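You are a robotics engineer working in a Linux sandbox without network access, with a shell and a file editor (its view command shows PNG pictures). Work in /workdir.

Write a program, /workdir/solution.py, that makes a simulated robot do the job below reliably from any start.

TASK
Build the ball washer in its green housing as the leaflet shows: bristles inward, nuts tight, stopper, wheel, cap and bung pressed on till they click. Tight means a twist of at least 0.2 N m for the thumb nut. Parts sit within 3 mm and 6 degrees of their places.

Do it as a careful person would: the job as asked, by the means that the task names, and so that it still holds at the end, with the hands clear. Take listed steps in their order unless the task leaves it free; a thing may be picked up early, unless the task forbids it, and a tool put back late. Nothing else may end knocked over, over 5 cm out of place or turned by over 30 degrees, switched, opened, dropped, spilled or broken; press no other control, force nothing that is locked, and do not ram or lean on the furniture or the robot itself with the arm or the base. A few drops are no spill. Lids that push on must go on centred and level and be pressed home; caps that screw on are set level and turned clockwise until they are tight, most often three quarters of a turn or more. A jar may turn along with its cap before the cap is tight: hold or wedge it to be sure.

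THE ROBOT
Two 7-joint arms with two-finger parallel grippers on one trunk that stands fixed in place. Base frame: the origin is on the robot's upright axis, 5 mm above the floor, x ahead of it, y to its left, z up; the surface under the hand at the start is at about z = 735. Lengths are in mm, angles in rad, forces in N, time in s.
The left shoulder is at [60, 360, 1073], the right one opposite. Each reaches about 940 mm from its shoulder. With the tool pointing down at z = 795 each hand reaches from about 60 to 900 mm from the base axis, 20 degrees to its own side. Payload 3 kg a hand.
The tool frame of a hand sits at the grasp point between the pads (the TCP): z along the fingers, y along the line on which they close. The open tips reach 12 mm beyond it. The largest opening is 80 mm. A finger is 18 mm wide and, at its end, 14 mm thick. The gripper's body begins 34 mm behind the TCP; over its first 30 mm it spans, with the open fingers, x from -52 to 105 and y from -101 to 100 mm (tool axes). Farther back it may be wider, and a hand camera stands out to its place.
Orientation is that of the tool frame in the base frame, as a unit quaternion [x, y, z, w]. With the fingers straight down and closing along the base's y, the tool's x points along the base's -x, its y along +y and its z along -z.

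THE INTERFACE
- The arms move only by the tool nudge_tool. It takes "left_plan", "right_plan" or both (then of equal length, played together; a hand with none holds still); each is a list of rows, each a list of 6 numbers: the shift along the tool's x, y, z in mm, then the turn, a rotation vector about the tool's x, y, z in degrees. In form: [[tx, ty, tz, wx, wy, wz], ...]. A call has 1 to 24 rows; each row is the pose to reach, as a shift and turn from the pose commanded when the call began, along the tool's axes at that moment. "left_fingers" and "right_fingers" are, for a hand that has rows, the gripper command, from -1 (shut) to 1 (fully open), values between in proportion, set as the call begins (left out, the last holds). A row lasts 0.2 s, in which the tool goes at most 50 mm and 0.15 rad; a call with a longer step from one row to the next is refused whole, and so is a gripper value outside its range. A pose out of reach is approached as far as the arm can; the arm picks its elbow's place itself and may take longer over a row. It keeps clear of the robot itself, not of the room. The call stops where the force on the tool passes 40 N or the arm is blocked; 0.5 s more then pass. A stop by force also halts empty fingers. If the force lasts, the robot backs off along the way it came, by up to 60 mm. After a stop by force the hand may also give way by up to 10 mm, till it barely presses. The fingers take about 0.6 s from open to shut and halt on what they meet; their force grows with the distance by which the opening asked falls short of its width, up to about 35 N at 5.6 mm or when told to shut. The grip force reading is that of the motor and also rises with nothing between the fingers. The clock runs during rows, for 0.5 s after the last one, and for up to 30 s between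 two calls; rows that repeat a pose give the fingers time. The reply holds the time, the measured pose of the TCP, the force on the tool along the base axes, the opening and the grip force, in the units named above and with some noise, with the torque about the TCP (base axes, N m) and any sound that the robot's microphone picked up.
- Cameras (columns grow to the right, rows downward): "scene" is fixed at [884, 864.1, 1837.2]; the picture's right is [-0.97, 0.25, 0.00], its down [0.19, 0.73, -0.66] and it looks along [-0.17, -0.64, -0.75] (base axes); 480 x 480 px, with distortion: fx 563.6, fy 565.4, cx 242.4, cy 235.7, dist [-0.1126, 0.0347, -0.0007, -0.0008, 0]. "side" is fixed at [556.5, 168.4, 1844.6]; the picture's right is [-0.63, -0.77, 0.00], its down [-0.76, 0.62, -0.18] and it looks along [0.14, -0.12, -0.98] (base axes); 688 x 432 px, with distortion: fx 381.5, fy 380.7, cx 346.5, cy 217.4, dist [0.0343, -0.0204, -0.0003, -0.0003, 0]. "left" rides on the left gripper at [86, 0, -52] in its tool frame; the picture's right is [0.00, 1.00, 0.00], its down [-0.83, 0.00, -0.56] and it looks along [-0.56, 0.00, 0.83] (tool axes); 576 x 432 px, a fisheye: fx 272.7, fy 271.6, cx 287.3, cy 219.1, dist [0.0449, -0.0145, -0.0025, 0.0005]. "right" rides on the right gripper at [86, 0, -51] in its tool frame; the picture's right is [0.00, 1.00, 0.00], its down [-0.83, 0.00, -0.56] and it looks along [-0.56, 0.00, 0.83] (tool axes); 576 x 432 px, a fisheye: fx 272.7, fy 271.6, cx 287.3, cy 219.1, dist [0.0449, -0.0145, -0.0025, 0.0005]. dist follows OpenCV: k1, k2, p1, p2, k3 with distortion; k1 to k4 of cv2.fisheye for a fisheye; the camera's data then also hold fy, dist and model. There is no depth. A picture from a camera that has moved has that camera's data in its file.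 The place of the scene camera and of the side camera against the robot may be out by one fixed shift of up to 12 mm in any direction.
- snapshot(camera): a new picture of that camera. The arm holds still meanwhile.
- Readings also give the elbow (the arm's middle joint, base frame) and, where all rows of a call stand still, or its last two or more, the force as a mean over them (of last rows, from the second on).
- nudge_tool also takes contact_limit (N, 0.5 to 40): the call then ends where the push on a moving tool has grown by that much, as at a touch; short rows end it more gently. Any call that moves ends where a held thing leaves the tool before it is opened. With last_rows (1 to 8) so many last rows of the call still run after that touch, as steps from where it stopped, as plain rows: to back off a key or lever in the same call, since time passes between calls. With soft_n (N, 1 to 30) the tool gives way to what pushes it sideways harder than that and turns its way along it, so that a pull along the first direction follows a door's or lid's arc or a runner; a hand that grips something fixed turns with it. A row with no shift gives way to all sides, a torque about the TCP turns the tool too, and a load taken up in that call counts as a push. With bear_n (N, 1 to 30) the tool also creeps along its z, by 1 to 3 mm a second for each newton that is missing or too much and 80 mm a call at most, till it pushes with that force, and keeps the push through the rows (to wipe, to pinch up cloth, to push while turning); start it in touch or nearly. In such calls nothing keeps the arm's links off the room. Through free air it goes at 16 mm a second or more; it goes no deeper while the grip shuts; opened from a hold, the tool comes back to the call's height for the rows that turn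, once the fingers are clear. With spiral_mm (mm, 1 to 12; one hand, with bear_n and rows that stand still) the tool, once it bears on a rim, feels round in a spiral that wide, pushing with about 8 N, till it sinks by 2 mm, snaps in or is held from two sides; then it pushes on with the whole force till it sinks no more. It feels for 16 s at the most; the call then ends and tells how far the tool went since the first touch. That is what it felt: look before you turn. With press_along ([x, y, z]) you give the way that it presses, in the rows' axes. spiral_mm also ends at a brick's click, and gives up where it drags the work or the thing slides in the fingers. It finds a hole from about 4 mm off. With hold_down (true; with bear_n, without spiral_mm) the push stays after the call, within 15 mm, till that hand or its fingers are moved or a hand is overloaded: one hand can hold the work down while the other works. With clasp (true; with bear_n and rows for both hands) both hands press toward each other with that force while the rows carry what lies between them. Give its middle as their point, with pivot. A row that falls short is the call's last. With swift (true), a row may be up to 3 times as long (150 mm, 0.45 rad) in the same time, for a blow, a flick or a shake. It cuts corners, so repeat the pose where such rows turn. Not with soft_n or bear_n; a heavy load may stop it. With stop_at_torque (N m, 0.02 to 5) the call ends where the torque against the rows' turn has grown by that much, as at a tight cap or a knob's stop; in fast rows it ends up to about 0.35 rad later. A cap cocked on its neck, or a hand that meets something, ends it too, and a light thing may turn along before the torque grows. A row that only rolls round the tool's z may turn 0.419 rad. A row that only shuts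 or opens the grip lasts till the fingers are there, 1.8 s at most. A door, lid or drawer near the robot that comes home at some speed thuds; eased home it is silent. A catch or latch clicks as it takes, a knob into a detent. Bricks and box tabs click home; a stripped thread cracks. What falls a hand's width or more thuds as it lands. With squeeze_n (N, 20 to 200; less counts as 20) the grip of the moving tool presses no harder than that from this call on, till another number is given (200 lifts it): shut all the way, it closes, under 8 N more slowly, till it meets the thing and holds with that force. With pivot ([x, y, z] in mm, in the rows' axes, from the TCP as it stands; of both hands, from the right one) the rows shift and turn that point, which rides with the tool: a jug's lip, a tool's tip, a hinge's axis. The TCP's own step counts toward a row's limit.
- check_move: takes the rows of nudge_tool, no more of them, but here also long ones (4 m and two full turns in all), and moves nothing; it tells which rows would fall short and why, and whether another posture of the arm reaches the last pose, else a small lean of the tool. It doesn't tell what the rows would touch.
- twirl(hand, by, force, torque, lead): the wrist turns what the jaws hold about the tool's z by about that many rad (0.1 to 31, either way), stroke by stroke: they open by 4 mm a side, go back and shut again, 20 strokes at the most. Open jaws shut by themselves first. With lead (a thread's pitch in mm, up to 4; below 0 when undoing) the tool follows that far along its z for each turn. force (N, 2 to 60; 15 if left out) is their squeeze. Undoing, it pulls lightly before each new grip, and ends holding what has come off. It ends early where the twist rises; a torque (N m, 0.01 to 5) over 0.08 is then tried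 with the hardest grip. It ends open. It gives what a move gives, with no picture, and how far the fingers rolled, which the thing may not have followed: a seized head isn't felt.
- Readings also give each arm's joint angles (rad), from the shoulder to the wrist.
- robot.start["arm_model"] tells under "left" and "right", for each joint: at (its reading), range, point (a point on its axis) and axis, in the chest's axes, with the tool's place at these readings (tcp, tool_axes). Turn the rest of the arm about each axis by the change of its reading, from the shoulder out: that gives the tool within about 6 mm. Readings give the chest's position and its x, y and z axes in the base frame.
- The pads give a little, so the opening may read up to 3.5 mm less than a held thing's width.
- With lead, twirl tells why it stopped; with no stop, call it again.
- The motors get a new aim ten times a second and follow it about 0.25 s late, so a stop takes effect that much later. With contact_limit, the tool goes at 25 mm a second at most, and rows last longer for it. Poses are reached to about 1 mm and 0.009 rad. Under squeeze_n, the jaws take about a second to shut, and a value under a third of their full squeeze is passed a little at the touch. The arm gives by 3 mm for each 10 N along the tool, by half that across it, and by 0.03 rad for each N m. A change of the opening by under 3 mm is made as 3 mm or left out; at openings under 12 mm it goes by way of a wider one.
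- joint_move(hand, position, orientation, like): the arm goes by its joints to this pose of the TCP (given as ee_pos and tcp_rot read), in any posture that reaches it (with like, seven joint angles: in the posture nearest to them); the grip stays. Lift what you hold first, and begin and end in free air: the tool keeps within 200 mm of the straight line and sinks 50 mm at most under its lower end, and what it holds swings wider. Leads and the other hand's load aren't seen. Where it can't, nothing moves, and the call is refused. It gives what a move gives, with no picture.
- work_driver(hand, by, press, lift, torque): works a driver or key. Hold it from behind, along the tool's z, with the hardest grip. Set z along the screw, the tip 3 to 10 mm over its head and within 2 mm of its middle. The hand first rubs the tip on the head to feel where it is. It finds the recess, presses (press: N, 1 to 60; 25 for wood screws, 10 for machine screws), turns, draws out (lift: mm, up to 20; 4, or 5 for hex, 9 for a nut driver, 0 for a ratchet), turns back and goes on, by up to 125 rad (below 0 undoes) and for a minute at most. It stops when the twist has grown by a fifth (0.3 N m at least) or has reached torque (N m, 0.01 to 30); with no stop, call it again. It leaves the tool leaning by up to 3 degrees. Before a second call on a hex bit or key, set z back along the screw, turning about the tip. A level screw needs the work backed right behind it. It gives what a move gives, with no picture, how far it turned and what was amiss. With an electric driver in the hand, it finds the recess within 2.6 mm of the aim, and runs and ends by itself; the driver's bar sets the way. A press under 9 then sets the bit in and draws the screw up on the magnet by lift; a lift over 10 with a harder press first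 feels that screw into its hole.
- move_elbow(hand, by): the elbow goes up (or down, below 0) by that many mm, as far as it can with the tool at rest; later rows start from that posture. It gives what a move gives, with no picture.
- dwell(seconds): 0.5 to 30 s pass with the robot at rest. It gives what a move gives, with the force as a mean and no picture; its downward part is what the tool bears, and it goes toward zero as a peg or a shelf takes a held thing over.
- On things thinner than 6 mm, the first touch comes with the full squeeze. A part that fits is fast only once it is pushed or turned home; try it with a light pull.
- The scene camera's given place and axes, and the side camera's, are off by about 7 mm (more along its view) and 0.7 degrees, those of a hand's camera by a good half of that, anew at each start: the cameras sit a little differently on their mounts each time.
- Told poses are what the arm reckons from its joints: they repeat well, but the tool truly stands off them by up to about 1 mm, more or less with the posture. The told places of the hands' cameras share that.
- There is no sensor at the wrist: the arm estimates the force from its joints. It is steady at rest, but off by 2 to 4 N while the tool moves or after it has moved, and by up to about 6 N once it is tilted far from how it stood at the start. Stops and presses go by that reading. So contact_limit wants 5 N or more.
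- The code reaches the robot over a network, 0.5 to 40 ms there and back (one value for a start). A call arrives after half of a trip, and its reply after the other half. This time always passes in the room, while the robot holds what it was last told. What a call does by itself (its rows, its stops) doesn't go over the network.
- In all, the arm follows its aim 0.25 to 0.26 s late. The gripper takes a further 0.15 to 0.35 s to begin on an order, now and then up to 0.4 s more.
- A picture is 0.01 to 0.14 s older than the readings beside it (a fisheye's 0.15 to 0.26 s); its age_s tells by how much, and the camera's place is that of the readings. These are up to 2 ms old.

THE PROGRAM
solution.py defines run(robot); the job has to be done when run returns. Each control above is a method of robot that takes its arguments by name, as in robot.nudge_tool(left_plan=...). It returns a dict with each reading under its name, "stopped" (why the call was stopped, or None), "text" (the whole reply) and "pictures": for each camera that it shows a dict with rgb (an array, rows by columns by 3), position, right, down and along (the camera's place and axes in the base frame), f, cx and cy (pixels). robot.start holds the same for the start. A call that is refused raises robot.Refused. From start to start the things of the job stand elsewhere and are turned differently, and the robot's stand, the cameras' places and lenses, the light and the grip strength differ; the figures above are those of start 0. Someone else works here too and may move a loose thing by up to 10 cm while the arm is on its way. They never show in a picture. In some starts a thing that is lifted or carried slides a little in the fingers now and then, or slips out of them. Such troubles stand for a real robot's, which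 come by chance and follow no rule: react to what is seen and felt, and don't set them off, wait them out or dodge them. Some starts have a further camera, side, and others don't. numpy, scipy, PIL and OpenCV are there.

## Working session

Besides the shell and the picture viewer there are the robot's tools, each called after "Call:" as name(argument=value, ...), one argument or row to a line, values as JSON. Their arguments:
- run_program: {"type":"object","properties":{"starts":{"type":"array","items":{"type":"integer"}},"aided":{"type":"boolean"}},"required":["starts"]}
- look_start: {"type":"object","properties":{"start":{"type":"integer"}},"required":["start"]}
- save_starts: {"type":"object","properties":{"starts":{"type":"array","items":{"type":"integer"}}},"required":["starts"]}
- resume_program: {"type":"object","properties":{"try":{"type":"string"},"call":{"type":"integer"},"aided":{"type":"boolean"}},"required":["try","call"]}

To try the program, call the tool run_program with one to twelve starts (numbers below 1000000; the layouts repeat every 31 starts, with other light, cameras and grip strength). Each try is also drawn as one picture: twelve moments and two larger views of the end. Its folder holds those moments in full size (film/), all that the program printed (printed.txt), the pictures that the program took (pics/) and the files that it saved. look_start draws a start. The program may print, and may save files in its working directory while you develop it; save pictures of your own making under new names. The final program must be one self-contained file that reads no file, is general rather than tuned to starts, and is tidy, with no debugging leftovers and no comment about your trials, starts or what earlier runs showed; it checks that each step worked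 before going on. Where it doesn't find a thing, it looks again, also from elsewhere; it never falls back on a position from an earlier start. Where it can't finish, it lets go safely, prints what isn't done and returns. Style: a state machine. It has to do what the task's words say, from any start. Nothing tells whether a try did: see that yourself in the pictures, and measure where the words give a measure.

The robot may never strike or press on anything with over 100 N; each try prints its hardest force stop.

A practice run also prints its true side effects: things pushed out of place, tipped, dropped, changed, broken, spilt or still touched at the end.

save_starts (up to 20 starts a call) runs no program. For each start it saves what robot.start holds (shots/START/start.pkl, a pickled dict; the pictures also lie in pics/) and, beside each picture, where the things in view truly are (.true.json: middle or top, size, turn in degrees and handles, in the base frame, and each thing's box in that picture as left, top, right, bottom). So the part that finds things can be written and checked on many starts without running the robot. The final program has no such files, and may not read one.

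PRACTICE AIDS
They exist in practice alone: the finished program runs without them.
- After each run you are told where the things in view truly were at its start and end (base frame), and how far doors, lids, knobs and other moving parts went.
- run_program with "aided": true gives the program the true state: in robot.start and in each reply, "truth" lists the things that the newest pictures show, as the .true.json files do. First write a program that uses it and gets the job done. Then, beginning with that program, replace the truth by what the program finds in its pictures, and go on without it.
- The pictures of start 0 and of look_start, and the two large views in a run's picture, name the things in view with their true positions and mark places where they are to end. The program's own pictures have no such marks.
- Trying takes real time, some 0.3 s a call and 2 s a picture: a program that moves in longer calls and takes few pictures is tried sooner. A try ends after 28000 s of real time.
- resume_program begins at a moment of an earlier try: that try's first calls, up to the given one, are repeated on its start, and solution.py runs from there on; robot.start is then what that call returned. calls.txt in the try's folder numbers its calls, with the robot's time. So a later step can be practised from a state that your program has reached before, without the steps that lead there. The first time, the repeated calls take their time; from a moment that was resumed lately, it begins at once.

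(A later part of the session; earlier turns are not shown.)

View /workdir/v/a.png

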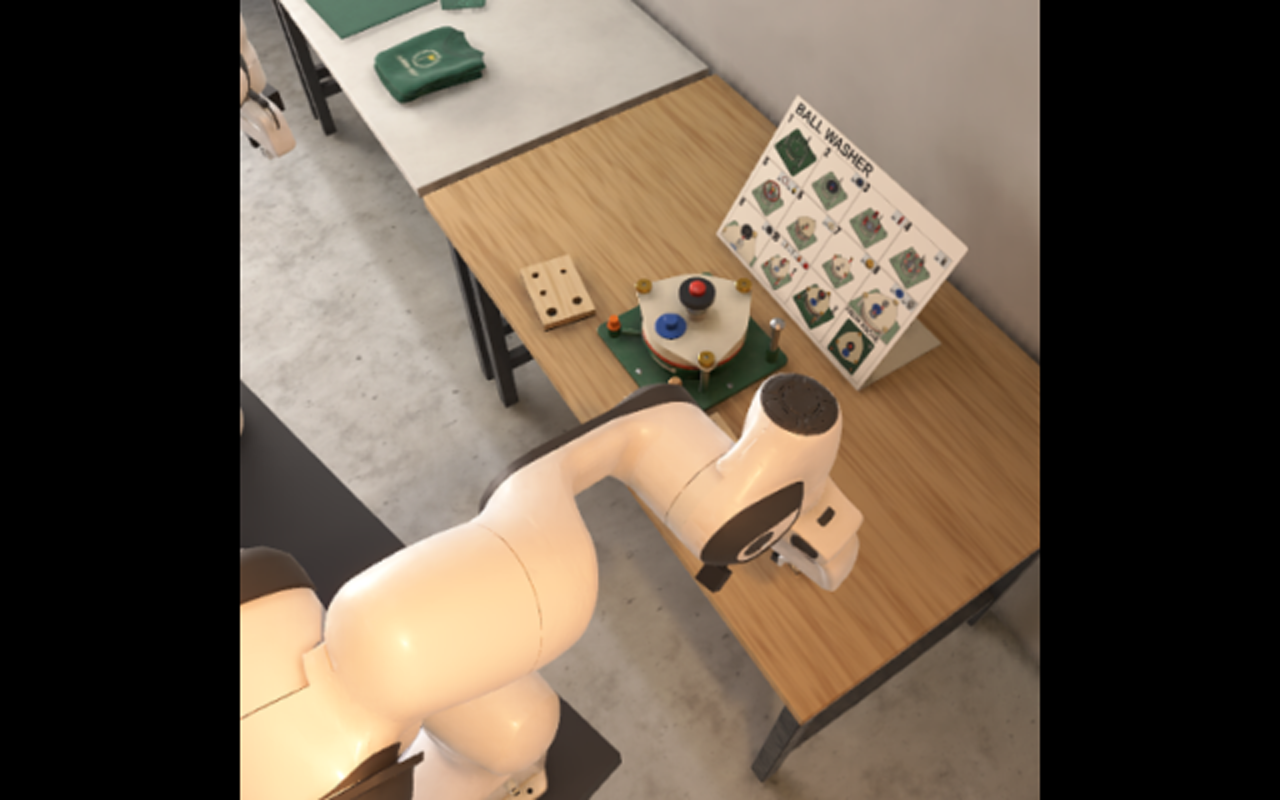

